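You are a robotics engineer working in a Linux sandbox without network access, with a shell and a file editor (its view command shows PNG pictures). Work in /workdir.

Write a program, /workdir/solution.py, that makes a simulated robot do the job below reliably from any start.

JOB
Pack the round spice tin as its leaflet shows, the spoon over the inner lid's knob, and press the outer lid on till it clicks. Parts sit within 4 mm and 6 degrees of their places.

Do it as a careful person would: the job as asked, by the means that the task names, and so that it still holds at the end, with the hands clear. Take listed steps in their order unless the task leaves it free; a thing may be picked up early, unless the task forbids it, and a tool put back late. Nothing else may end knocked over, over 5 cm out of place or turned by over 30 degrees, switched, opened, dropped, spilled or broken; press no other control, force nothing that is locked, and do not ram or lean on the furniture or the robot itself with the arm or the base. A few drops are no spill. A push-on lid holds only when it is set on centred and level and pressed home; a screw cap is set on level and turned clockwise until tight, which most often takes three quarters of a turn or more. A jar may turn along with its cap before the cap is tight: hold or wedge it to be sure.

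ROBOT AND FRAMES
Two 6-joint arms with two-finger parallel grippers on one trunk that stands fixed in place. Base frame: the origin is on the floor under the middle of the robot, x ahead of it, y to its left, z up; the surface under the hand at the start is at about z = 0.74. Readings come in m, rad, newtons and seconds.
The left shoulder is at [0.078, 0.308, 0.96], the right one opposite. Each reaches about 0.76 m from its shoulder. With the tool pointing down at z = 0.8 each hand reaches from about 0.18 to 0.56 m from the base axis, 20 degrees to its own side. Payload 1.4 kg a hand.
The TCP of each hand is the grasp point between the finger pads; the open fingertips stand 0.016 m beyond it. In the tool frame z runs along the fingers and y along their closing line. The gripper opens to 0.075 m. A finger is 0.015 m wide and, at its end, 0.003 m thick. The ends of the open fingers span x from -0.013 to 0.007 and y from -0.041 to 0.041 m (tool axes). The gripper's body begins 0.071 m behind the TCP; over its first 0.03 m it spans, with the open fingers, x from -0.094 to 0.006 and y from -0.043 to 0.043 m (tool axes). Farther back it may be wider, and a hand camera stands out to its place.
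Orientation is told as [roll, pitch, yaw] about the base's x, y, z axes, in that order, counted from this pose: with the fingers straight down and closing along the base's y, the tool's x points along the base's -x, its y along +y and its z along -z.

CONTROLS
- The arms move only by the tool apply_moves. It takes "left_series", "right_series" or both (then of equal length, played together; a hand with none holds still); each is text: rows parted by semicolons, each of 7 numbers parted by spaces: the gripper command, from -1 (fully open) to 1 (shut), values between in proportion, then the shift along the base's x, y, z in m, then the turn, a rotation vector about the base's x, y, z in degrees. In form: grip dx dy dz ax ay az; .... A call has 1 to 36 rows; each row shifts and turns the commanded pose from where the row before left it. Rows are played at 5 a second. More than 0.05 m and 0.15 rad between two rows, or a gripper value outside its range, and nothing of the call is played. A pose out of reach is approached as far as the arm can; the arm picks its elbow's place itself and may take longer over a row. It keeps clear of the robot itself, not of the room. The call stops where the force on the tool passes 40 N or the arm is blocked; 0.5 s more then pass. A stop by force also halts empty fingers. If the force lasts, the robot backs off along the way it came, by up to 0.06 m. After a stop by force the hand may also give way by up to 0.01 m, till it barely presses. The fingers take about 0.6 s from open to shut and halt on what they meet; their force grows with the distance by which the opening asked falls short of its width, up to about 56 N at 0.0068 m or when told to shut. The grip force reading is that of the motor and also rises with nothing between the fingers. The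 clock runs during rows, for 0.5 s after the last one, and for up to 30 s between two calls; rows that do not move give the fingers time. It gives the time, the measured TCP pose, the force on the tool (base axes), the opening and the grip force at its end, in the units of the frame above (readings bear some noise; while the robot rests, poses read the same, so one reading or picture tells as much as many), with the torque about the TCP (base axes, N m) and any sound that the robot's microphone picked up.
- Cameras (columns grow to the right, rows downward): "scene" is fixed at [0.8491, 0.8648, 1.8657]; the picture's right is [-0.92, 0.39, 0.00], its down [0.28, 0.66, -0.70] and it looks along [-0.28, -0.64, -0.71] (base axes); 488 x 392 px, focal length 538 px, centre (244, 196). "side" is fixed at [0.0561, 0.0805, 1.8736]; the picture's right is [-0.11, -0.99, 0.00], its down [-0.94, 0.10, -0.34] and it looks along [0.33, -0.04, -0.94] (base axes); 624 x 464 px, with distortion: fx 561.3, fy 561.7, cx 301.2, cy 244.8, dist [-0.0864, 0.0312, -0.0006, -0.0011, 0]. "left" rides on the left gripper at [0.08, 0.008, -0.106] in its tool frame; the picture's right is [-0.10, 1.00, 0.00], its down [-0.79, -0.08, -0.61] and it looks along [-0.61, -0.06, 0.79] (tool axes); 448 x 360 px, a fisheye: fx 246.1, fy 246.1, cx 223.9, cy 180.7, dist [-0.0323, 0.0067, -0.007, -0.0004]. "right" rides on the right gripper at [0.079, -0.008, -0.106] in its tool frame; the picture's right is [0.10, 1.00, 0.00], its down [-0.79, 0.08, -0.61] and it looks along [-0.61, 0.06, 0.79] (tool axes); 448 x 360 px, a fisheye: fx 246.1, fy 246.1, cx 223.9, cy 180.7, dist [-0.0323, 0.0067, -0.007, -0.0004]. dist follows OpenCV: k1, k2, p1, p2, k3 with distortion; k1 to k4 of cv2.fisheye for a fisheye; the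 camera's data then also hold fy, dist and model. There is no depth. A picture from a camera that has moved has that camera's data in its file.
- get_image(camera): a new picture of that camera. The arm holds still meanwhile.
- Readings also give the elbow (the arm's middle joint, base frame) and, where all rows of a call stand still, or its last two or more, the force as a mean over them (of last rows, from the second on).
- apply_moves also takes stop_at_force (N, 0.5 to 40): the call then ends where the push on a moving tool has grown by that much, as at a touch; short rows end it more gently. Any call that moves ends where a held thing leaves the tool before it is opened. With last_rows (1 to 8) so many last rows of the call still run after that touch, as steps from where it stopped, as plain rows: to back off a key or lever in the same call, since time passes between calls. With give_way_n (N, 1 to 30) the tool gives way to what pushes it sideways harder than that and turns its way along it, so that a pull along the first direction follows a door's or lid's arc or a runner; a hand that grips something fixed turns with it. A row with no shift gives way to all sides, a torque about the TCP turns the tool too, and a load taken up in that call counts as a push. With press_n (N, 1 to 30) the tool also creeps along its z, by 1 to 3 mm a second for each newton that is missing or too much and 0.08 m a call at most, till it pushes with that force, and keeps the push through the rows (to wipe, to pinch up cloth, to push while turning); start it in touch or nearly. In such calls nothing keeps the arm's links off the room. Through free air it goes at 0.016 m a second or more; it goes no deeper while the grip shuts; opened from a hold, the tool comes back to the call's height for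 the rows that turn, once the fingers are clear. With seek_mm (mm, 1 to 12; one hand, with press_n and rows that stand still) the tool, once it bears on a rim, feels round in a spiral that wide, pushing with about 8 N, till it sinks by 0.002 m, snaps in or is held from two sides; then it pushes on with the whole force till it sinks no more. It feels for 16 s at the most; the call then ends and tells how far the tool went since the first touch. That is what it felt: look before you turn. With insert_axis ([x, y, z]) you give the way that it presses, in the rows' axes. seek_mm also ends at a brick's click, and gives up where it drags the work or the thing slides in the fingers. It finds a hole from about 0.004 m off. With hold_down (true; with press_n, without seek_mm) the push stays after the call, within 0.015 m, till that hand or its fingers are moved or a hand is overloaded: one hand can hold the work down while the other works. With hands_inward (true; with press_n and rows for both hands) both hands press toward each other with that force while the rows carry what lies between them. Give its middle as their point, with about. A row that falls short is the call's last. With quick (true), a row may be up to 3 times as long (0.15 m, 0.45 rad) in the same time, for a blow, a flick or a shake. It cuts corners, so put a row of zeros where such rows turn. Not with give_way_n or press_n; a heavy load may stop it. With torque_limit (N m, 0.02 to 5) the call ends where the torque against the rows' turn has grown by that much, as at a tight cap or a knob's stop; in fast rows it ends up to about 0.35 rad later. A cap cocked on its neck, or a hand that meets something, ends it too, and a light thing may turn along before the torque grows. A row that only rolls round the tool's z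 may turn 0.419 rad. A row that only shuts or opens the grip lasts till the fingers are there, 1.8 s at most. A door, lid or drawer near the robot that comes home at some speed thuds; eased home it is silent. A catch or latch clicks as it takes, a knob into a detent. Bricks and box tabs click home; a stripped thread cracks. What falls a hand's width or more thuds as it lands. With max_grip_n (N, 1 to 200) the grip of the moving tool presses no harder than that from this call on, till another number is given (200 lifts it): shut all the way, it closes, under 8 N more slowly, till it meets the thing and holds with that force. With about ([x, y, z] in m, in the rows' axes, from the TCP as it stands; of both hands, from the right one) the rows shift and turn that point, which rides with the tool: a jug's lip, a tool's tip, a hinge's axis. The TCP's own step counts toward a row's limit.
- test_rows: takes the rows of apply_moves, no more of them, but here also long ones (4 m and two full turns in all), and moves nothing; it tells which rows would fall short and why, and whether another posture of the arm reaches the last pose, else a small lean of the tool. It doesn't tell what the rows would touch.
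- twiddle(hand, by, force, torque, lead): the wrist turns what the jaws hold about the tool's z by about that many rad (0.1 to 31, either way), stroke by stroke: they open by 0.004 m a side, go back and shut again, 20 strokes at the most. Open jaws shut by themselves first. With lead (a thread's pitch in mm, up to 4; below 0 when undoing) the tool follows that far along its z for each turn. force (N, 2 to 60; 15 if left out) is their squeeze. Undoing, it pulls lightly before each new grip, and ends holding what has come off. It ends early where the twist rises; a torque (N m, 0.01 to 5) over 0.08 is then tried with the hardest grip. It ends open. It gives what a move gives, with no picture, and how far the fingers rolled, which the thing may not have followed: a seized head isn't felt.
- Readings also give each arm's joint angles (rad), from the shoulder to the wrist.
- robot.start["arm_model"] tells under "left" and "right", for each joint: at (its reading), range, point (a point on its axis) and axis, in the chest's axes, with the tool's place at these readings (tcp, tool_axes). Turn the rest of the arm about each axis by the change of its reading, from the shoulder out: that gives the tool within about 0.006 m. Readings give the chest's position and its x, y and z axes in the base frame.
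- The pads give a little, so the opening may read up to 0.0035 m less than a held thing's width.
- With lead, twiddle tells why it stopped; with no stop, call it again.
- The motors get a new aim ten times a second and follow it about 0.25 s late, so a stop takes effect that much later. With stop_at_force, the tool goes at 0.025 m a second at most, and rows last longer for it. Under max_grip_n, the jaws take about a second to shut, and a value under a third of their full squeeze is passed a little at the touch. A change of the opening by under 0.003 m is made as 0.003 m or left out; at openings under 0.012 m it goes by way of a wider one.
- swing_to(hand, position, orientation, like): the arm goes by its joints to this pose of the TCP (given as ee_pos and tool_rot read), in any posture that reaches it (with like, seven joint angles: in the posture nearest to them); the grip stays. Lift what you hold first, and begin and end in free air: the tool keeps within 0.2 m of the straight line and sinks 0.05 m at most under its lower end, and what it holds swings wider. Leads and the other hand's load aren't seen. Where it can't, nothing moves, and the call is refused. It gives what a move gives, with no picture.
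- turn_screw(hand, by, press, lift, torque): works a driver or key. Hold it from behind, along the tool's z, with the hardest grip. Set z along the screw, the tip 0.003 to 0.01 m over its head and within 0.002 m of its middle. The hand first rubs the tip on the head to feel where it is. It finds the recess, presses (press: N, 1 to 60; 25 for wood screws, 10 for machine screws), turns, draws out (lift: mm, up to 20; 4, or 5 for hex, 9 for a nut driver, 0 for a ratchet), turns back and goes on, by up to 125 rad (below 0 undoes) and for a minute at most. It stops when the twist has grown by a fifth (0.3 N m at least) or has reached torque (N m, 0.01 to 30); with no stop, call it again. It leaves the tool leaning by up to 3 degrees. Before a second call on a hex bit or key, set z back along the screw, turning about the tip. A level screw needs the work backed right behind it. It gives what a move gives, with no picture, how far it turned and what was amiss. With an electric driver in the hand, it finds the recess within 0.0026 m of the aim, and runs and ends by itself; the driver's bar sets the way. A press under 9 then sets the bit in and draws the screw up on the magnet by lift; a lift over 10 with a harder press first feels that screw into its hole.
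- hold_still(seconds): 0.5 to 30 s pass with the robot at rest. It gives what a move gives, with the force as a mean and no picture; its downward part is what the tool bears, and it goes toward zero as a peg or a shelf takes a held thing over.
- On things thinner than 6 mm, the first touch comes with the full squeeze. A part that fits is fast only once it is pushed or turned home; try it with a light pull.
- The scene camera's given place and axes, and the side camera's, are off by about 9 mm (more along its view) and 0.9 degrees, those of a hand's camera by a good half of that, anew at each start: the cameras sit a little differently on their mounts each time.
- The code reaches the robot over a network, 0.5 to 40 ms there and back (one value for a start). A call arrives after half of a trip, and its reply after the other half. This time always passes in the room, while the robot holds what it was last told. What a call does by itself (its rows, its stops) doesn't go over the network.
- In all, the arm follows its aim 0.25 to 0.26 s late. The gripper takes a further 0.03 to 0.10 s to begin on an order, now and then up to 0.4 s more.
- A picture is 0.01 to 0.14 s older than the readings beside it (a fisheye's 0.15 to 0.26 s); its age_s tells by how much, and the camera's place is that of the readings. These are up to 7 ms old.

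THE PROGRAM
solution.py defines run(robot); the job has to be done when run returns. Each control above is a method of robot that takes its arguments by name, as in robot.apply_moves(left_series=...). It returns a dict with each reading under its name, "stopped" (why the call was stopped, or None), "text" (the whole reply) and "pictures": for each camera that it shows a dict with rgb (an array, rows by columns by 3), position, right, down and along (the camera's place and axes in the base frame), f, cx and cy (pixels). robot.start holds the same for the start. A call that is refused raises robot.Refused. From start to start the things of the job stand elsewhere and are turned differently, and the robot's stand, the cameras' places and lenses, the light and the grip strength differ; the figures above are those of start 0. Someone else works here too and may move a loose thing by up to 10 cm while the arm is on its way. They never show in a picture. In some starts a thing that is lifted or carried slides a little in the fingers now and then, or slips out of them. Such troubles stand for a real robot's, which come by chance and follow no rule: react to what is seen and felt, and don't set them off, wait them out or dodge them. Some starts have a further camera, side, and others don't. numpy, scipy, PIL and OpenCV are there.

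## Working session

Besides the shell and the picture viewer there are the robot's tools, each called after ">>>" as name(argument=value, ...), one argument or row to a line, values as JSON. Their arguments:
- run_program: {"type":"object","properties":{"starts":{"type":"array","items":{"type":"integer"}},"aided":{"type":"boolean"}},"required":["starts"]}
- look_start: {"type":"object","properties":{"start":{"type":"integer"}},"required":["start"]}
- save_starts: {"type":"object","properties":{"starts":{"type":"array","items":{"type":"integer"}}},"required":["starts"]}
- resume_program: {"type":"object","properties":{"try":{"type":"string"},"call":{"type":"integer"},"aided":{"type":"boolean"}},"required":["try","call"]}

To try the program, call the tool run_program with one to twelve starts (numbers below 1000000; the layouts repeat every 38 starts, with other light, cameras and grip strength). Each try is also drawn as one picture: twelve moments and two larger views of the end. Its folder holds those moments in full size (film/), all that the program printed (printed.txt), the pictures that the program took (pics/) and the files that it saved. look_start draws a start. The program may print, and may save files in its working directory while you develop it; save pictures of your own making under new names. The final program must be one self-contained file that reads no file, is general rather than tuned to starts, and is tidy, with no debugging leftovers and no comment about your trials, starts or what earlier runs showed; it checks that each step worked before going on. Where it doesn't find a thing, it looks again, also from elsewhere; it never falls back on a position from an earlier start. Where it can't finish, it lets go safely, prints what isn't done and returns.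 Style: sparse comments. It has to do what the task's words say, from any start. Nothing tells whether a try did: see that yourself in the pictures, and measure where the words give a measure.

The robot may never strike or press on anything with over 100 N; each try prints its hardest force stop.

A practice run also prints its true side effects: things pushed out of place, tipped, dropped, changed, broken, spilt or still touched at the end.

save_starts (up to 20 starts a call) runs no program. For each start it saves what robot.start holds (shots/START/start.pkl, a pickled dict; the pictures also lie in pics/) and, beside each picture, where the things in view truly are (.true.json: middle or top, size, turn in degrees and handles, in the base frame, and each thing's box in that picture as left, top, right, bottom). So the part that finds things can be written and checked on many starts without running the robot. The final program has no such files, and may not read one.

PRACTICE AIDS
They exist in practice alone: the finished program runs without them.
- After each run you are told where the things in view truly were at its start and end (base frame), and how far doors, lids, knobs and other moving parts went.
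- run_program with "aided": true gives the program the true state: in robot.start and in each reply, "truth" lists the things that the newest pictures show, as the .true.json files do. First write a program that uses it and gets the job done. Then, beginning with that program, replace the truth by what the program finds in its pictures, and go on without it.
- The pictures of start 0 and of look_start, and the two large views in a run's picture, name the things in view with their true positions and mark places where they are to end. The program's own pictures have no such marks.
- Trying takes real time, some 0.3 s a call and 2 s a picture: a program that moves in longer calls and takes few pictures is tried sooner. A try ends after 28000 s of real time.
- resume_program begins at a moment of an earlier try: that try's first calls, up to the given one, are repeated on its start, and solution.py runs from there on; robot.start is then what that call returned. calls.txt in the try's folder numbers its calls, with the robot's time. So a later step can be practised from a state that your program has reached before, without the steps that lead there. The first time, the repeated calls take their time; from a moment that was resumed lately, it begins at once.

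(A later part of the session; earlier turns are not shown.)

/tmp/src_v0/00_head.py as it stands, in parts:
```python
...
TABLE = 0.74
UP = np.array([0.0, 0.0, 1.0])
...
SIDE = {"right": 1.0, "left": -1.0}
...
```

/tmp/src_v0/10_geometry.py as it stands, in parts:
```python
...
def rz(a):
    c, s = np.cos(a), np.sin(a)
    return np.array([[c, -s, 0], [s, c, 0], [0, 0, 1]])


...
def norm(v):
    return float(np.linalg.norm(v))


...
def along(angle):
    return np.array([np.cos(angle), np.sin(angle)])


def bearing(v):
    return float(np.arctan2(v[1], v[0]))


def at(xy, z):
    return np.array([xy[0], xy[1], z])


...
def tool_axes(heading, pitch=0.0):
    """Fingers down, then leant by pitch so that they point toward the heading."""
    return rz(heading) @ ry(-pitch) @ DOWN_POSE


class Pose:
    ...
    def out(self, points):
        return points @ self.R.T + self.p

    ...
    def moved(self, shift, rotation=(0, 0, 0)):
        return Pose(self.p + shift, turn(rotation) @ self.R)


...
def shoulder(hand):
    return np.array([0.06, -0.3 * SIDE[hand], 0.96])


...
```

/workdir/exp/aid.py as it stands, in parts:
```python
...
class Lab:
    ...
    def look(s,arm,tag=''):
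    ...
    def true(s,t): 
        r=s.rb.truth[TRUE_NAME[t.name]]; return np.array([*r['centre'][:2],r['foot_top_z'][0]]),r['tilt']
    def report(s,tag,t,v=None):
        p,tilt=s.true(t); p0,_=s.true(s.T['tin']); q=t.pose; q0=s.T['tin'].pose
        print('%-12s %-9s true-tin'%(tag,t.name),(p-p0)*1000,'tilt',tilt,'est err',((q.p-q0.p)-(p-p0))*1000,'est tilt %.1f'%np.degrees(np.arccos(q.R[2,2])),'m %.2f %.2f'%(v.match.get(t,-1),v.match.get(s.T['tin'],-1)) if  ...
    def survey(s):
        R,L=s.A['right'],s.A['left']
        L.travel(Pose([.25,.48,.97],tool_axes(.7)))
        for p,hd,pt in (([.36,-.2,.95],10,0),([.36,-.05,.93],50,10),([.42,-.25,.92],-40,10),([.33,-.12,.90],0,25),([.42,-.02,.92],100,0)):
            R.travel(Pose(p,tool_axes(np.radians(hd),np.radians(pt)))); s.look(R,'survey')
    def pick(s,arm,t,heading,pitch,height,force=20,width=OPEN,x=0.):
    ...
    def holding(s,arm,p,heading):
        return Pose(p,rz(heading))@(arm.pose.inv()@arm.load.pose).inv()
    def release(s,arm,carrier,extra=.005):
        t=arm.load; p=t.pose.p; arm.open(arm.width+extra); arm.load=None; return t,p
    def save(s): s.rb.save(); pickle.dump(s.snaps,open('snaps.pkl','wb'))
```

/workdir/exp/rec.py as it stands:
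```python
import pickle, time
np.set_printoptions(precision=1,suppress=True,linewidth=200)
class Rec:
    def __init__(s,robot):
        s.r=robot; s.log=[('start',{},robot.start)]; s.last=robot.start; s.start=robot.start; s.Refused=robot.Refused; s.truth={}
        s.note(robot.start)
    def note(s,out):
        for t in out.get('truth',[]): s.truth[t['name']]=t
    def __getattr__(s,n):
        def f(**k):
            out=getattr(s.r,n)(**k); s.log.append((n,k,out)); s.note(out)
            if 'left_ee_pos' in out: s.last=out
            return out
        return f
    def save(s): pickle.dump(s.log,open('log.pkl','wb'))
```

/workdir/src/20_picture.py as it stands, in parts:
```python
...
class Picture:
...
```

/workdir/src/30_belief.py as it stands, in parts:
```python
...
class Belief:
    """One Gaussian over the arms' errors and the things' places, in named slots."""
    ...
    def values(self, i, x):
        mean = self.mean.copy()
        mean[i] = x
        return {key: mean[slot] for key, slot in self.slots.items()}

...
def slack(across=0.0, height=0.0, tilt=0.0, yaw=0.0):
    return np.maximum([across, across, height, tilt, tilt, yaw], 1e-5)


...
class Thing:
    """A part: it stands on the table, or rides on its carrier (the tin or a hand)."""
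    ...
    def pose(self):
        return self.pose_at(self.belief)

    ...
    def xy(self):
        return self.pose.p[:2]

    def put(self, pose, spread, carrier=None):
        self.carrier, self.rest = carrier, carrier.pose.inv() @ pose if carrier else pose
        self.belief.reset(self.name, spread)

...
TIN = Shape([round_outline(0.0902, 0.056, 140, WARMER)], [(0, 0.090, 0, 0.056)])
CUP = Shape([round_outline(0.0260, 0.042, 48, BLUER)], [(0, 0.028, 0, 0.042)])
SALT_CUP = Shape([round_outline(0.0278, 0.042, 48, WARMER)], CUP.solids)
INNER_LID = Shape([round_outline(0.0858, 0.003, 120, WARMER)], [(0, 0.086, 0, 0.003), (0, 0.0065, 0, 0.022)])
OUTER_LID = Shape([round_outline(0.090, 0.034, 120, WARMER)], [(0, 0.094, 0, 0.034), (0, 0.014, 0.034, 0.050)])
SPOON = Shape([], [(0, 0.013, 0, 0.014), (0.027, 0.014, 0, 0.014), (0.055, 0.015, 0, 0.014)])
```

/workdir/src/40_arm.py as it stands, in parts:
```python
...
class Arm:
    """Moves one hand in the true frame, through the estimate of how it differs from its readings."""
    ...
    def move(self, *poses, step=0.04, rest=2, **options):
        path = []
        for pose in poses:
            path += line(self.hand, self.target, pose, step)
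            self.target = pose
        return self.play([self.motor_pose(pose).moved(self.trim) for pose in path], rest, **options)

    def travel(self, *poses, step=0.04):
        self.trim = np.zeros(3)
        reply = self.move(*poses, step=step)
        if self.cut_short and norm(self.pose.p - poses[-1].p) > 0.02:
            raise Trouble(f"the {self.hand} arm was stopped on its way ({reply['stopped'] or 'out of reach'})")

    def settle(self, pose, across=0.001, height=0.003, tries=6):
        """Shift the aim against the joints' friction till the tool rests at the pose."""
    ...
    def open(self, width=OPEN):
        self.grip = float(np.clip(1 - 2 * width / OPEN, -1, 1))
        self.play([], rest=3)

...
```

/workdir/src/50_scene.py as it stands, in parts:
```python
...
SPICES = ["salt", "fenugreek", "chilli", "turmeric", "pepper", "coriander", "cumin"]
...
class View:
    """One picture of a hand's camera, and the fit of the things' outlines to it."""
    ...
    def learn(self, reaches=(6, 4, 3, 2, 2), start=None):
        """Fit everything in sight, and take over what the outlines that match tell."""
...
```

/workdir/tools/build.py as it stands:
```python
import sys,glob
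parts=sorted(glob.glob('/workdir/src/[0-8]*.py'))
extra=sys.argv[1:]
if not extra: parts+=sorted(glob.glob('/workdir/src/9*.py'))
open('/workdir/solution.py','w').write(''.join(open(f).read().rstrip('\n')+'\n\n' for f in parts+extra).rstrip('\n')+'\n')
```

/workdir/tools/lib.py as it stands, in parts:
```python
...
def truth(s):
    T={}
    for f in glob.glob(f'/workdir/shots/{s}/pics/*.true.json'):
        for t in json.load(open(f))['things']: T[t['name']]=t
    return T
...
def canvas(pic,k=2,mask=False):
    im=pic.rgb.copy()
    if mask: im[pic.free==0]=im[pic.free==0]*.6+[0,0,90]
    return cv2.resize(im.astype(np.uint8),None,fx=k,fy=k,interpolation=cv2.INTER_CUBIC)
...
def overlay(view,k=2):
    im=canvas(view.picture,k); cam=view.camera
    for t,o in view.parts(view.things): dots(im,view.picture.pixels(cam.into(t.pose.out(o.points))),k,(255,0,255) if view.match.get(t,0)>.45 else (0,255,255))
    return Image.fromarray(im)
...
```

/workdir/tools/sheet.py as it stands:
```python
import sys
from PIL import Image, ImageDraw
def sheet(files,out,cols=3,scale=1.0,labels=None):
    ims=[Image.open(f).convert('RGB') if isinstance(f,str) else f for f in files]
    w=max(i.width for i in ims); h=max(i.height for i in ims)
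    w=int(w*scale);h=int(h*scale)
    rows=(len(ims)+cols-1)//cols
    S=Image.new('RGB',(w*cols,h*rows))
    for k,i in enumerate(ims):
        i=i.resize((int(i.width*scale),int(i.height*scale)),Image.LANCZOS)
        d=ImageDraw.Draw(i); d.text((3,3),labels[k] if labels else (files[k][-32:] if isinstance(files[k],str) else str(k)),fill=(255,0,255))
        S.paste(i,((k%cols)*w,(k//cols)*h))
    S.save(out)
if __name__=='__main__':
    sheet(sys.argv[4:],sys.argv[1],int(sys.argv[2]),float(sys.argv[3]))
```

```bash
cd /workdir && cat >> tools/lib.py <<'E'
SHAPES=lambda: {'tin':TIN,'inner lid':INNER_LID,'outer lid':OUTER_LID,'spoon':SPOON,'salt':SALT_CUP,**{n:CUP for n in SPICES[1:]}}
def restore(sn):
    B=Belief(); B.mean,B.covariance,B.slots=sn['mean'].copy(),sn['cov'].copy(),dict(sn['slots'])
    A={}
    for h in SIDE:
        a=A[h]=Arm.__new__(Arm); a.belief,a.hand,a.keys,a.q,a.lag,a.width,a.mount,a.load=B,h,[h],sn['q'],sn['lag'],sn['width'],Pose(*sn['mount']),None
    T={n:Thing(B,n,s) for n,s in SHAPES().items()}
    for n,(p,R,c) in sn['things'].items():
        T[n].rest=Pose(p,R); T[n].carrier=A.get(c) or T.get(c)
        if c in A: A[c].load=T[n]
    return View(A[sn['h']],Picture(sn['data']),list(T.values())),T
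def snaps(run): return pickle.load(open(f'/workdir/runs/{run}/snaps.pkl','rb'))
E
cat > tools/show.py <<'E'
from lib import *
run=sys.argv[1]; S=snaps(run)
if len(sys.argv)==2: print([(i,s['tag'],s['call']) for i,s in enumerate(S)]); sys.exit()
cols,scale=int(sys.argv[2]),float(sys.argv[3]); ims=[]; lab=[]
for i in sys.argv[4:]:
    raw=i.endswith('r'); sn=S[int(i.rstrip('r'))]; v,T=restore(sn)
    if raw: ims.append(Image.fromarray(canvas(v.picture)))
    else: v.learn(); ims.append(overlay(v))
    lab.append(f"{i} {sn['tag']} #{sn['call']}")
sheet(ims,'/workdir/view/a.png',cols,scale,lab)
E
python3 tools/show.py 008_start2; head -20 runs/008_start2/printed.txt; python3 tools/show.py 008_start2 2 0.9 31r 34 38r 40
```

```text
[(0, 'survey', 3), (1, 'survey', 5), (2, 'survey', 7), (3, 'survey', 9), (4, 'survey', 11), (5, 'above', 13), (6, 'above2', 15), (7, 'at', 17), (8, 'lifted', 20), (9, 'place 0.064', 25), (10, 'place 0.064', 29), (11, 'place 0.048', 32), (12, 'place 0.048', 34), (13, 'place 0.03', 36), (14, 'place 0.015', 38), (15, 'place 0.004', 44), (16, 'placed', 47), (17, 'above', 50), (18, 'above2', 53), (19, 'at', 55), (20, 'lifted', 58), (21, 'place 0.064', 63), (22, 'place 0.064', 67), (23, 'place 0.048', 73), (24, 'place 0.048', 79), (25, 'place 0.03', 82), (26, 'place 0.015', 84), (27, 'place 0.004', 89), (28, 'placed', 92), (29, 'above', 95), (30, 'above2', 97), (31, 'at', 105), (32, 'lifted', 108), (33, 'place 0.064', 113), (34, 'place 0.064', 117), (35, 'place 0.048', 123), (36, 'place 0.048', 127), (37, 'place 0.03', 130), (38, 'place 0.015', 134), (39, 'place 0.004', 138), (40, 'placed', 141)]
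 miss [0.4 1.2 1.4] width 0.0544 15.8 None
lifted       fenugreek true-tin [-188.   26.   73.] tilt 2 est err [-1.3 -2.8  2.8] est tilt 1.1 m 0.83 0.68 [-1.   0.2 -1.6] w54.4 #20
z=0.064      fenugreek true-tin [ 0. -1. 58.] tilt 2 est err [-0.4 -1.2  3.4] est tilt 1.2 m 0.86 0.87 [ 0.4  0.6 -1.1] w54.4 #25
z=0.064      fenugreek true-tin [ 1. -1. 59.] tilt 2 est err [-1.1 -1.2  3.4] est tilt 1.3 m 0.91 0.84 [ 1.6  0.1 -0.5] w54.4 #29
z=0.048      fenugreek true-tin [ 1.  0. 44.] tilt 1 est err [-1.  -1.2  2.9] est tilt 0.9 m 0.85 0.73 [ 0.3 -0.6  0.8] w54.4 #32
z=0.048      fenugreek true-tin [ 0.  1. 44.] tilt 1 est err [-1.  -1.3  2.2] est tilt 1.0 m 0.76 0.80 [-1.6 -0.7 -0.2] w54.4 #34
z=0.03       fenugreek true-tin [ 0.  1. 28.] tilt 1 est err [-0.4 -0.8  2.8] est tilt 0.6 m 0.74 0.61 [-1.2 -0.5  0.8] w54.4 #36
z=0.015      fenugreek true-tin [ 0.  1. 13.] tilt 1 est err [-0.7 -0.9  2.2] est tilt 0.7 m 0.74 0.71 [0.  0.3 0.5] w54.4 #38
z=0.004      fenugreek true-tin [2. 2. 4.] tilt 0 est err [-0.9 -0.7  1.3] est tilt 0.2 m 0.76 0.75 [-1.4  0.1  4.3] w54.4 #44
placed       fenugreek true-tin [2. 2. 4.] tilt 0 est err [ 0.5  0.3 -1.4] est tilt 0.0 m 0.96 0.70 [-0.8  0.6 -0.7] w59.2 #47
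  wanted [0. 0.]
 miss [-0.7 -0.3  0.6] width 0.0552 16.1 None
lifted       turmeric  true-tin [-197.  118.   79.] tilt 2 est err [-3.  -3.4  2.7] est tilt 1.9 m 0.71 0.70 [-0.1  0.6 -1.2] w55.2 #58
z=0.064      turmeric  true-tin [ 0. 55. 61.] tilt 2 est err [ 1.2 -1.1  2.1] est tilt 2.2 m 0.89 0.80 [0.4 0.2 0.1] w55.2 #63
z=0.064      turmeric  true-tin [ 0. 58. 62.] tilt 1 est err [ 0.7 -0.5  0.9] est tilt 1.5 m 0.80 0.80 [-1.3 -1.1 -0.8] w55.2 #67
z=0.048      turmeric  true-tin [ 0. 59. 47.] tilt 1 est err [ 0.2 -0.2  0.5] est tilt 1.3 m 0.89 0.86 [ 0.1 -0.7 -0.6] w55.2 #73
z=0.048      turmeric  true-tin [-4. 56. 43.] tilt 1 est err [ 0.3 -0.3  1. ] est tilt 1.8 m 0.89 0.91 [-2.8 -2.3 -1.7] w55.2 #79
z=0.03       turmeric  true-tin [-1. 59. 31.] tilt 1 est err [ 0.7 -0.5  0.4] est tilt 0.9 m 0.80 0.87 [ 0.9 -0.6  0.3] w55.2 #82
z=0.015      turmeric  true-tin [-2. 58. 16.] tilt 1 est err [ 0.8 -0.2  0.1] est tilt 0.9 m 0.94 0.55 [-1.7 -0.1 -0.5] w55.2 #84
z=0.004      turmeric  true-tin [-1. 57.  4.] tilt 1 est err [ 0.3  0.6 -0.2] est tilt 0.9 m 0.94 0.41 [-2.5 -0.4  1.3] w55.2 #89
```

View /workdir/view/a.png

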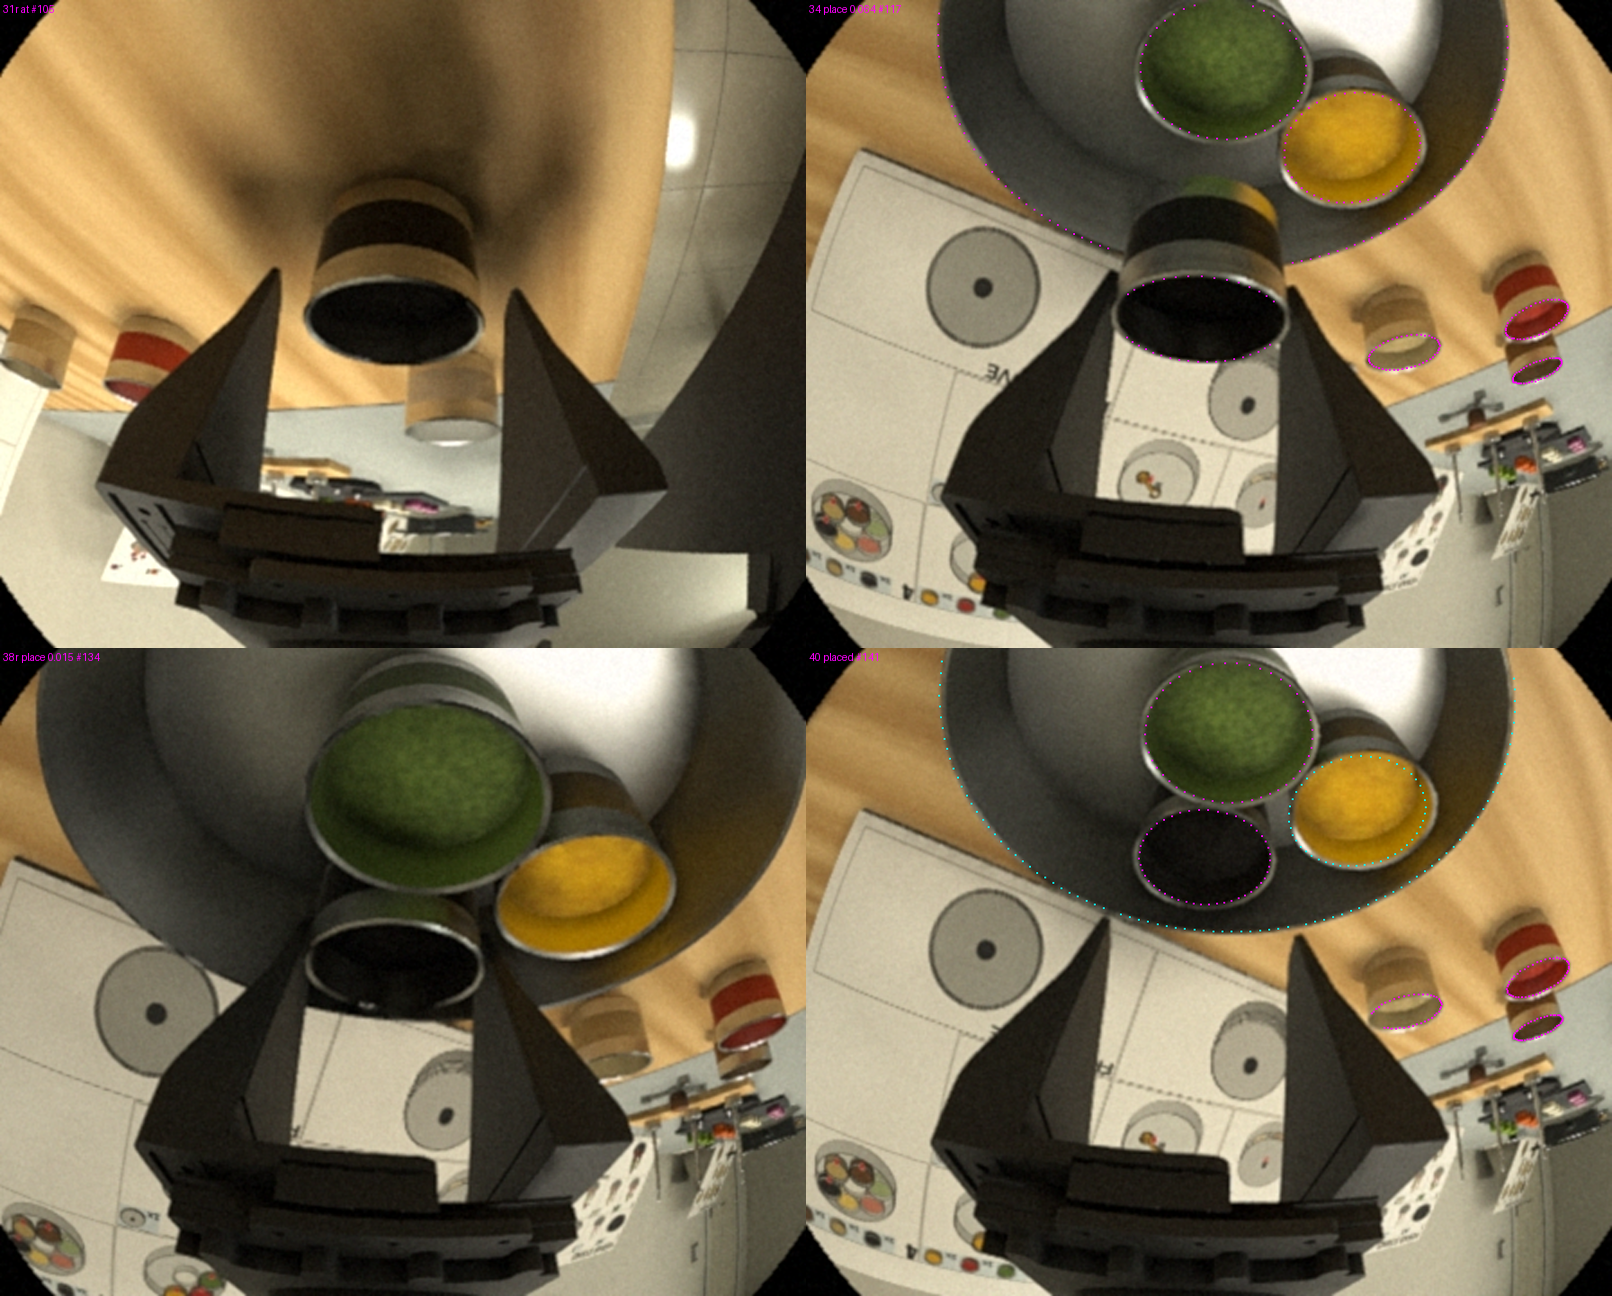

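```bash
cd /workdir && cat > exp/e3.py <<'E'
def run(robot):
    lab=Lab(robot); R=lab.A['right']; T=lab.T; tin=T['tin']; rb=lab.rb
    def tp(t): return lab.true(t)[0]
    def lower(t,hd,zs,off=np.zeros(2),aided=True):
        for z in zs:
            for it in range(2):
                if aided:
                    rb.get_image(camera='scene'); 
                    e=(tp(t)-tp(tin)-(t.pose.p-tin.pose.p)); p=t.pose; t.put(Pose(p.p+e,p.R),slack(.0005,.0005,.01),R)
                g=lab.holding(R,at(tin.xy+off,TABLE+z),hd); R.move(g,step=.008); R.settle(g,.0008,.003,3)
                if z<zs[0]: break
            v=lab.look(R,'%s %g'%(t.name,z)); lab.report('z=%g'%z,t,v)
    def let_go(t,z,extra=.02):
        t,p=lab.release(R,tin,extra); t.put(Pose(at(p,TABLE+z)),slack(.002,.001,.002),tin)
        R.move(Pose(at(R.target.p,.87),R.target.R),step=.01); v=lab.look(R,'placed'); lab.report('placed',t,v)
    try:
        lab.survey(); out=bearing(tin.pose.p-shoulder('right'))
        c=min([T[n] for n in SPICES if T[n].known and T[n].xy[0]>.25],key=lambda t:norm(t.xy-shoulder('right')[:2]))
        lab.pick(R,c,bearing(c.pose.p-shoulder('right')),np.radians(20),.036)
        R.travel(lab.holding(R,at(tin.xy,.82),out)); lower(c,out,(.03,.012),aided=False); let_go(c,.004)
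        t=T['inner lid']; lab.pick(R,t,0.,np.radians(10),.008,width=.04)
        R.travel(lab.holding(R,at(tin.xy,.83),out)); lower(t,out,(.075,.062,.052,.046)); let_go(t,.046)
        t=T['spoon']; tr=rb.truth['brass spice spoon']; yaw=np.radians(tr['yaw']); t.put(Pose(at(np.array(tr['centre'][:2])-.0285*along(yaw),TABLE),rz(yaw)),slack(.001,.0002,.001,.01))
        for pt,dh in ((0,1.5),(25,.8)):
            R.travel(Pose(at(R.target.p,.88),R.target.R),Pose(t.pose.out(np.array([.027,0,.13])),tool_axes(dh,np.radians(pt))),Pose(t.pose.out(np.array([.027,0,.085])),tool_axes(dh,np.radians(pt)))); lab.look(R,'spoon')
        lab.pick(R,t,yaw,np.radians(10),.006,width=.03,x=.026); print(rb.truth['brass spice spoon'])
        R.travel(lab.holding(R,at(tin.xy,.83),out))
        for z in (.075,.066,.055,.049):
            for it in range(2):
                rb.get_image(camera='scene'); tr=rb.truth['brass spice spoon']; ring=np.array(tr['centre'])-at(.0285*along(np.radians(tr['yaw'])),.007)
                want=at(tp(T['inner lid']),TABLE+z); g=R.pose.moved(want-ring); g=Pose(g.p,R.target.R); R.move(g,step=.008); R.settle(g,.0008,.003,3)
                if z<.06: break
            lab.look(R,'spoon %g'%z); tr=rb.truth['brass spice spoon']; print(z,tr['centre'],tr['yaw'],tr['tilt'],tr['foot_top_z'],R.force)
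        let_go(t,.049,.01); print(rb.truth['brass spice spoon'],rb.truth['flat inner lid'])
        t=T['outer lid']; p=np.radians(25); lab.pick(R,t,bearing(t.pose.p-shoulder('right')),p,.037,force=56,width=.055)
        R.travel(lab.holding(R,at(tin.xy,.83),out)); lower(t,out,(.075,.064,.05,.04))
        for k in range(10):
            r=R.move(R.target.moved(-.008*UP),step=.008); rb.get_image(camera='scene'); lab.report('press',t); print([l for l in r['text'].split('\n') if not l.startswith(('left','right','chest','time'))])
            if 'click' in r['text'] or R.force[2]>35: break
        let_go(t,.03); print(rb.truth['deep outer lid'],rb.truth['round spice tin'])
    finally: lab.save()
E
python3 tools/build.py exp/rec.py exp/aid.py exp/e3.py
```

```text
(no output)
```

>>> run_program(
  starts=[0],
  aided=true,
)

```text
start 0: the program ran to its end; ended at 194 s after 187 calls; force stops 1, the hardest at 53 N; side effects: none; picture: runs/009_start0/film.png
truly, at the start (base frame, m): round spice tin middle [0.487, -0.097, 0.768], turned -86.0 degrees; salt cup middle [0.284, 0.165, 0.761], turned 14.0 degrees; turmeric cup middle [0.335, 0.073, 0.761], turned 174.0 degrees; chilli cup middle [0.558, 0.303, 0.761], turned -73.0 degrees; fenugreek cup middle [0.562, 0.074, 0.761], turned -179.0 degrees; cumin cup middle [0.441, 0.095, 0.761], turned -47.0 degrees; coriander cup middle [0.501, 0.198, 0.761], turned -58.0 degrees; pepper cup middle [0.287, 0.284, 0.761], turned 109.0 degrees; flat inner lid middle [0.35, -0.342, 0.751], turned -161.0 degrees; brass spice spoon middle [0.336, -0.131, 0.747], turned 57.0 degrees; deep outer lid middle [0.619, -0.369, 0.765], turned 43.0 degrees; upright skewer middle [0.575, 0.565, 0.82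], turned -90.0 degrees; three-armed handle middle [0.637, 0.44, 0.756], turned -90.0 degrees; upright skewer middle [0.645, 0.565, 0.82], turned -90.0 degrees; skewer peg board middle [0.645, 0.565, 0.751], turned -90.0 degrees
truly, at the end (base frame, m): round spice tin middle [0.542, -0.072, 0.768], turned -86.0 degrees; salt cup middle [0.284, 0.165, 0.761], turned 14.0 degrees; turmeric cup middle [0.545, -0.072, 0.765], turned 146.0 degrees; chilli cup middle [0.558, 0.303, 0.761], turned -73.0 degrees; fenugreek cup middle [0.562, 0.074, 0.761], turned -179.0 degrees; cumin cup middle [0.441, 0.095, 0.761], turned -47.0 degrees; coriander cup middle [0.501, 0.198, 0.761], turned -58.0 degrees; pepper cup middle [0.287, 0.284, 0.761], turned 109.0 degrees; flat inner lid middle [0.542, -0.073, 0.797], turned -135.0 degrees; brass spice spoon middle [0.568, -0.062, 0.796], turned 25.0 degrees; deep outer lid middle [0.542, -0.072, 0.81], turned 75.0 degrees; spice tin leaflet middle [0.795, 0.019, 0.873], turned -80.0 degrees; upright skewer middle [0.575, 0.565, 0.82], turned -90.0 degrees; three-armed handle middle [0.637, 0.44, 0.756], turned -90.0 degrees; upright skewer middle [0.645, 0.565, 0.82], turned -90.0 degrees
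entre': [0.487, -0.099, 0.797], 'size': [0.172, 0.172, 0.022], 'yaw': -136.0, 'tilt': 0, 'foot_top_z': [0.786, 0.808]}
 miss [-0.3 -1.  -0.1] width 0.0296 56.5 None
lifted       outer lid true-tin [ 122. -269.   54.] tilt 3 est err [-9.7  1.5  7.7] est tilt 3.0 m 0.20 -1.00 [-0.6  0.1 -2.1] w29.6 #139
z=0.075      outer lid true-tin [-2.  0. 75.] tilt 2 est err [-1.7 -0.7 -1. ] est tilt 1.5 m 0.46 -1.00 [-0.5 -0.1 -2.2] w29.6 #147
z=0.064      outer lid true-tin [-3.  0. 64.] tilt 2 est err [-0.7  0.  -2.2] est tilt 0.3 m 0.53 -1.00 [-0.2 -0.6 -0.6] w29.6 #153
z=0.05       outer lid true-tin [ 0.  0. 47.] tilt 1 est err [-0.3 -0.1 -1.1] est tilt 0.2 m 0.37 -1.00 [-0.1  0.3 -1.2] w29.6 #159
z=0.04       outer lid true-tin [ 0.  0. 46.] tilt 0 est err [ 0.7 -0.6 -4.2] est tilt 1.6 m 0.46 -1.00 [-1.2 -0.3  3.3] w29.6 #164
press        outer lid true-tin [ 0.  0. 46.] tilt 0 est err [ 0.9 -0.6 -5.3] est tilt 1.8  [-1.6 -1.4  8.3] w29.6 #166
[]
press        outer lid true-tin [ 1.  0. 46.] tilt 0 est err [ 0.2 -0.4 -5.7] est tilt 1.9  [-3.1 -0.9 12.6] w29.6 #168
[]
press        outer lid true-tin [ 1.  0. 46.] tilt 0 est err [ 0.2 -0.4 -6.3] est tilt 2.2  [-5.5 -2.5 14.6] w29.6 #170
[]
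press        outer lid true-tin [ 1.  0. 46.] tilt 0 est err [ 0.5 -0.1 -6.7] est tilt 2.3  [-5.5 -2.3 16.8] w29.6 #172
[]
press        outer lid true-tin [ 1.  0. 45.] tilt 0 est err [ 1.2  0.2 -6.4] est tilt 2.4  [-7.8 -3.2 19.4] w29.6 #174
[]
press        outer lid true-tin [ 0.  0. 45.] tilt 0 est err [24.  10.9 -6.8] est tilt 6.9  [-5.7 -2.  16. ] w29.6 #176
['heard: snap']
press        outer lid true-tin [ 0.  0. 45.] tilt 0 est err [24.2 11.1 -7.3] est tilt 7.0  [-7.5 -3.5 22.4] w29.6 #178
[]
press        outer lid true-tin [ 1.  0. 45.] tilt 0 est err [42.5 20.4 -6.9] est tilt 11.0  [-7.5 -2.9 18.8] w29.6 #180
[]
press        outer lid true-tin [ 0.  0. 45.] tilt 0 est err [43.5 20.7 -7.5] est tilt 11.0  [-8.4 -3.9 22.9] w29.6 #182
[]
press        outer lid true-tin [ 0.  1. 45.] tilt 0 est err [62.9 29.3 -7.1] est tilt 15.1  [-7.  -3.3 21.5] w29.6 #184
[]
placed       outer lid true-tin [ 0.  0. 45.] tilt 0 est err [ 62.9  30.3 -14.9] est tilt 0.0 m 0.10 0.00 [-0.9 -0.2 -0.2] w49.8 #187
{'name': 'deep outer lid', 'centre': [0.542, -0.072, 0.81], 'size': [0.188, 0.188, 0.05], 'yaw': 75.0, 'tilt': 0, 'foot_top_z': [0.785, 0.835]} {'name': 'round spice tin', 'centre': [0.542, -0.072, 0.768], 'size': [0.18, 0.18, 0.056], 'yaw': -86.0, 'tilt': 0, 'foot_top_z': [0.74, 0.796]}
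```

```bash
cd /workdir && cut -c1-220 runs/009_start0/printed.txt | head -40; python3 tools/show.py 009_start0
```

```text
 miss [-0.4 -0.9 -2.1] width 0.0551 15.9 None
lifted       turmeric  true-tin [-155.  166.   72.] tilt 2 est err [-1.   0.4  2.6] est tilt 0.8 m 0.69 0.96 [-0.3  0.3 -0.6] w55.1 #23
z=0.03       turmeric  true-tin [ 0.  0. 27.] tilt 1 est err [0.7 0.3 1. ] est tilt 0.3 m 0.72 0.82 [-0.4  0.4  0. ] w55.1 #29
z=0.012      turmeric  true-tin [3. 0. 9.] tilt 1 est err [1.2 0.3 1. ] est tilt 0.6 m 0.72 0.79 [-1.8 -1.2 -0.3] w55.1 #34
placed       turmeric  true-tin [3. 0. 4.] tilt 0 est err [ 0.7  0.2 -0.7] est tilt 0.0 m 0.94 0.96 [ 0.3  1.1 -1.4] w74.9 #37
 miss [ 0.  -1.3 -0.3] width 0.0148 16.5 None
lifted       inner lid true-tin [-140. -245.  100.] tilt 2 est err [-1.  -0.3  4.6] est tilt 1.1 m 0.71 0.99 [ 1.  -0.2 -2.2] w14.8 #48
z=0.075      inner lid true-tin [-1.  0. 74.] tilt 1 est err [1.1 0.5 1.3] est tilt 0.3 m 0.33 0.50 [-2.4 -1.2 -0.3] w14.8 #60
z=0.062      inner lid true-tin [ 0.  1. 65.] tilt 1 est err [-0.1 -0.5 -1.5] est tilt 0.2 m 0.27 0.56 [1.1 1.2 0.2] w14.8 #64
z=0.052      inner lid true-tin [ 1. -1. 54.] tilt 0 est err [-0.7  0.7 -1.1] est tilt 0.4 m 0.06 0.84 [ 0.3  0.3 -0.7] w14.8 #67
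z=0.046      inner lid true-tin [ 0. -2. 45.] tilt 0 est err [0.4 0.5 0.2] est tilt 0.3 m 0.00 0.91 [-1.9 -1.4  0.1] w14.8 #73
placed       inner lid true-tin [ 0. -2. 46.] tilt 0 est err [0.4 0.5 0.1] est tilt 0.0 m 0.12 0.92 [ 0.1  0.2 -0.3] w35.0 #76
 miss [0.7 1.4 1. ] width 0.0087 31.7 None
lifted       spoon     true-tin [-155.  -36.  104.] tilt 2 est err [-15.7 -24.2   1.9] est tilt 1.6 m -1.00 1.00 [-1.   0.1 -0.8] w8.7 #90
{'name': 'brass spice spoon', 'centre': [0.332, -0.133, 0.852], 'size': [0.083, 0.03, 0.014], 'yaw': 56.0, 'tilt': 2, 'foot_top_z': [0.844, 0.86]}
0.075 [0.518, -0.085, 0.829] 25.0 1 [0.822, 0.837] [-2.5 -1.5 -1. ]
0.066 [0.514, -0.087, 0.814] 25.0 1 [0.807, 0.822] [-2.7 -0.9  0.5]
0.055 [0.513, -0.088, 0.799] 25.0 1 [0.791, 0.806] [-1.1  0.6 -0.9]
0.049 [0.513, -0.088, 0.798] 25.0 1 [0.791, 0.806] [-1.8 -0.3  0.6]
placed       spoon     true-tin [26. 10. 49.] tilt 0 est err [-26.1 -12.7   0.1] est tilt 0.0 m -1.00 0.88 [-1.  -0.1  0.3] w19.0 #123
{'name': 'brass spice spoon', 'centre': [0.513, -0.087, 0.796], 'size': [0.083, 0.03, 0.014], 'yaw': 25.0, 'tilt': 0, 'foot_top_z': [0.789, 0.803]} {'name': 'flat inner lid', 'centre': [0.487, -0.099, 0.797], 'size': [0.
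 miss [-0.3 -1.  -0.1] width 0.0296 56.5 None
lifted       outer lid true-tin [ 122. -269.   54.] tilt 3 est err [-9.7  1.5  7.7] est tilt 3.0 m 0.20 -1.00 [-0.6  0.1 -2.1] w29.6 #139
z=0.075      outer lid true-tin [-2.  0. 75.] tilt 2 est err [-1.7 -0.7 -1. ] est tilt 1.5 m 0.46 -1.00 [-0.5 -0.1 -2.2] w29.6 #147
z=0.064      outer lid true-tin [-3.  0. 64.] tilt 2 est err [-0.7  0.  -2.2] est tilt 0.3 m 0.53 -1.00 [-0.2 -0.6 -0.6] w29.6 #153
z=0.05       outer lid true-tin [ 0.  0. 47.] tilt 1 est err [-0.3 -0.1 -1.1] est tilt 0.2 m 0.37 -1.00 [-0.1  0.3 -1.2] w29.6 #159
z=0.04       outer lid true-tin [ 0.  0. 46.] tilt 0 est err [ 0.7 -0.6 -4.2] est tilt 1.6 m 0.46 -1.00 [-1.2 -0.3  3.3] w29.6 #164
press        outer lid true-tin [ 0.  0. 46.] tilt 0 est err [ 0.9 -0.6 -5.3] est tilt 1.8  [-1.6 -1.4  8.3] w29.6 #166
[]
press        outer lid true-tin [ 1.  0. 46.] tilt 0 est err [ 0.2 -0.4 -5.7] est tilt 1.9  [-3.1 -0.9 12.6] w29.6 #168
[]
press        outer lid true-tin [ 1.  0. 46.] tilt 0 est err [ 0.2 -0.4 -6.3] est tilt 2.2  [-5.5 -2.5 14.6] w29.6 #170
[]
press        outer lid true-tin [ 1.  0. 46.] tilt 0 est err [ 0.5 -0.1 -6.7] est tilt 2.3  [-5.5 -2.3 16.8] w29.6 #172
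[]
press        outer lid true-tin [ 1.  0. 45.] tilt 0 est err [ 1.2  0.2 -6.4] est tilt 2.4  [-7.8 -3.2 19.4] w29.6 #174
[]
press        outer lid true-tin [ 0.  0. 45.] tilt 0 est err [24.  10.9 -6.8] est tilt 6.9  [-5.7 -2.  16. ] w29.6 #176
['heard: snap']
press        outer lid true-tin [ 0.  0. 45.] tilt 0 est err [24.2 11.1 -7.3] est tilt 7.0  [-7.5 -3.5 22.4] w29.6 #178
[(0, 'survey', 3), (1, 'survey', 5), (2, 'survey', 7), (3, 'survey', 9), (4, 'survey', 11), (5, 'above', 13), (6, 'above2', 16), (7, 'at', 20), (8, 'lifted', 23), (9, 'turmeric 0.03', 29), (10, 'turmeric 0.012', 34), (11, 'placed', 37), (12, 'above', 40), (13, 'above2', 43), (14, 'at', 45), (15, 'lifted', 48), (16, 'inner lid 0.075', 60), (17, 'inner lid 0.062', 64), (18, 'inner lid 0.052', 67), (19, 'inner lid 0.046', 73), (20, 'placed', 76), (21, 'spoon', 78), (22, 'spoon', 80), (23, 'above', 83), (24, 'above2', 85), (25, 'at', 87), (26, 'lifted', 90), (27, 'spoon 0.075', 102), (28, 'spoon 0.066', 110), (29, 'spoon 0.055', 116), (30, 'spoon 0.049', 120), (31, 'placed', 123), (32, 'above', 126), (33, 'above2', 129), (34, 'at', 136), (35, 'lifted', 139), (36, 'outer lid 0.075', 147), (37, 'outer lid 0.064', 153), (38, 'outer lid 0.05', 159), (39, 'outer lid 0.04', 164), (40, 'placed', 187)]
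```

```bash
cd /workdir && cat > tools/stops.py <<'E'
from lib import *
for run in sys.argv[1:]:
    L=pickle.load(open(f'/workdir/runs/{run}/log.pkl','rb'))
    for i,(n,k,r) in enumerate(L):
        ex=[l for l in r['text'].split('\n') if not l.startswith(('left','right','chest','time'))] if 'left_ee_pos' in r and i else []
        if ex or r.get('stopped'): h='left' if 'left_series' in k else 'right'; print(run,i,n,h,r.get('stopped'),ex,r.get(h+'_ee_pos'),r.get(h+'_wrist_force'),r.get(h+'_grip_width'))
E
python3 tools/stops.py 009_start0; python3 tools/show.py 009_start0 3 0.68 14r 16r 17r 19r 21r 22r 25r 28r 30r 34r 36r 37r
```

```text
009_start0 175 apply_moves right None ['heard: snap'] [0.4967, -0.0925, 0.835] [-5.7, -2.0, 16.0] 0.0296
009_start0 185 apply_moves right stopped in row 1 (right hand): the force on the tool passed its limit at 53 N (the readings are from after the stop); the commanded pose is now the measured one ['stops so far: 1, the hardest at 53 N', 'stopped in row 1 (right hand): the force on the tool passed its limit at 53 N (the readings are from after the stop); the commanded pose is now the measured one'] [0.5314, -0.0752, 0.8329] [2.0, 0.2, 1.3] 0.0391
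009_start0 186 apply_moves right None ['stops so far: 1, the hardest at 53 N'] [0.524, -0.0777, 0.8558] [-0.9, -0.2, -0.2] 0.0498
```

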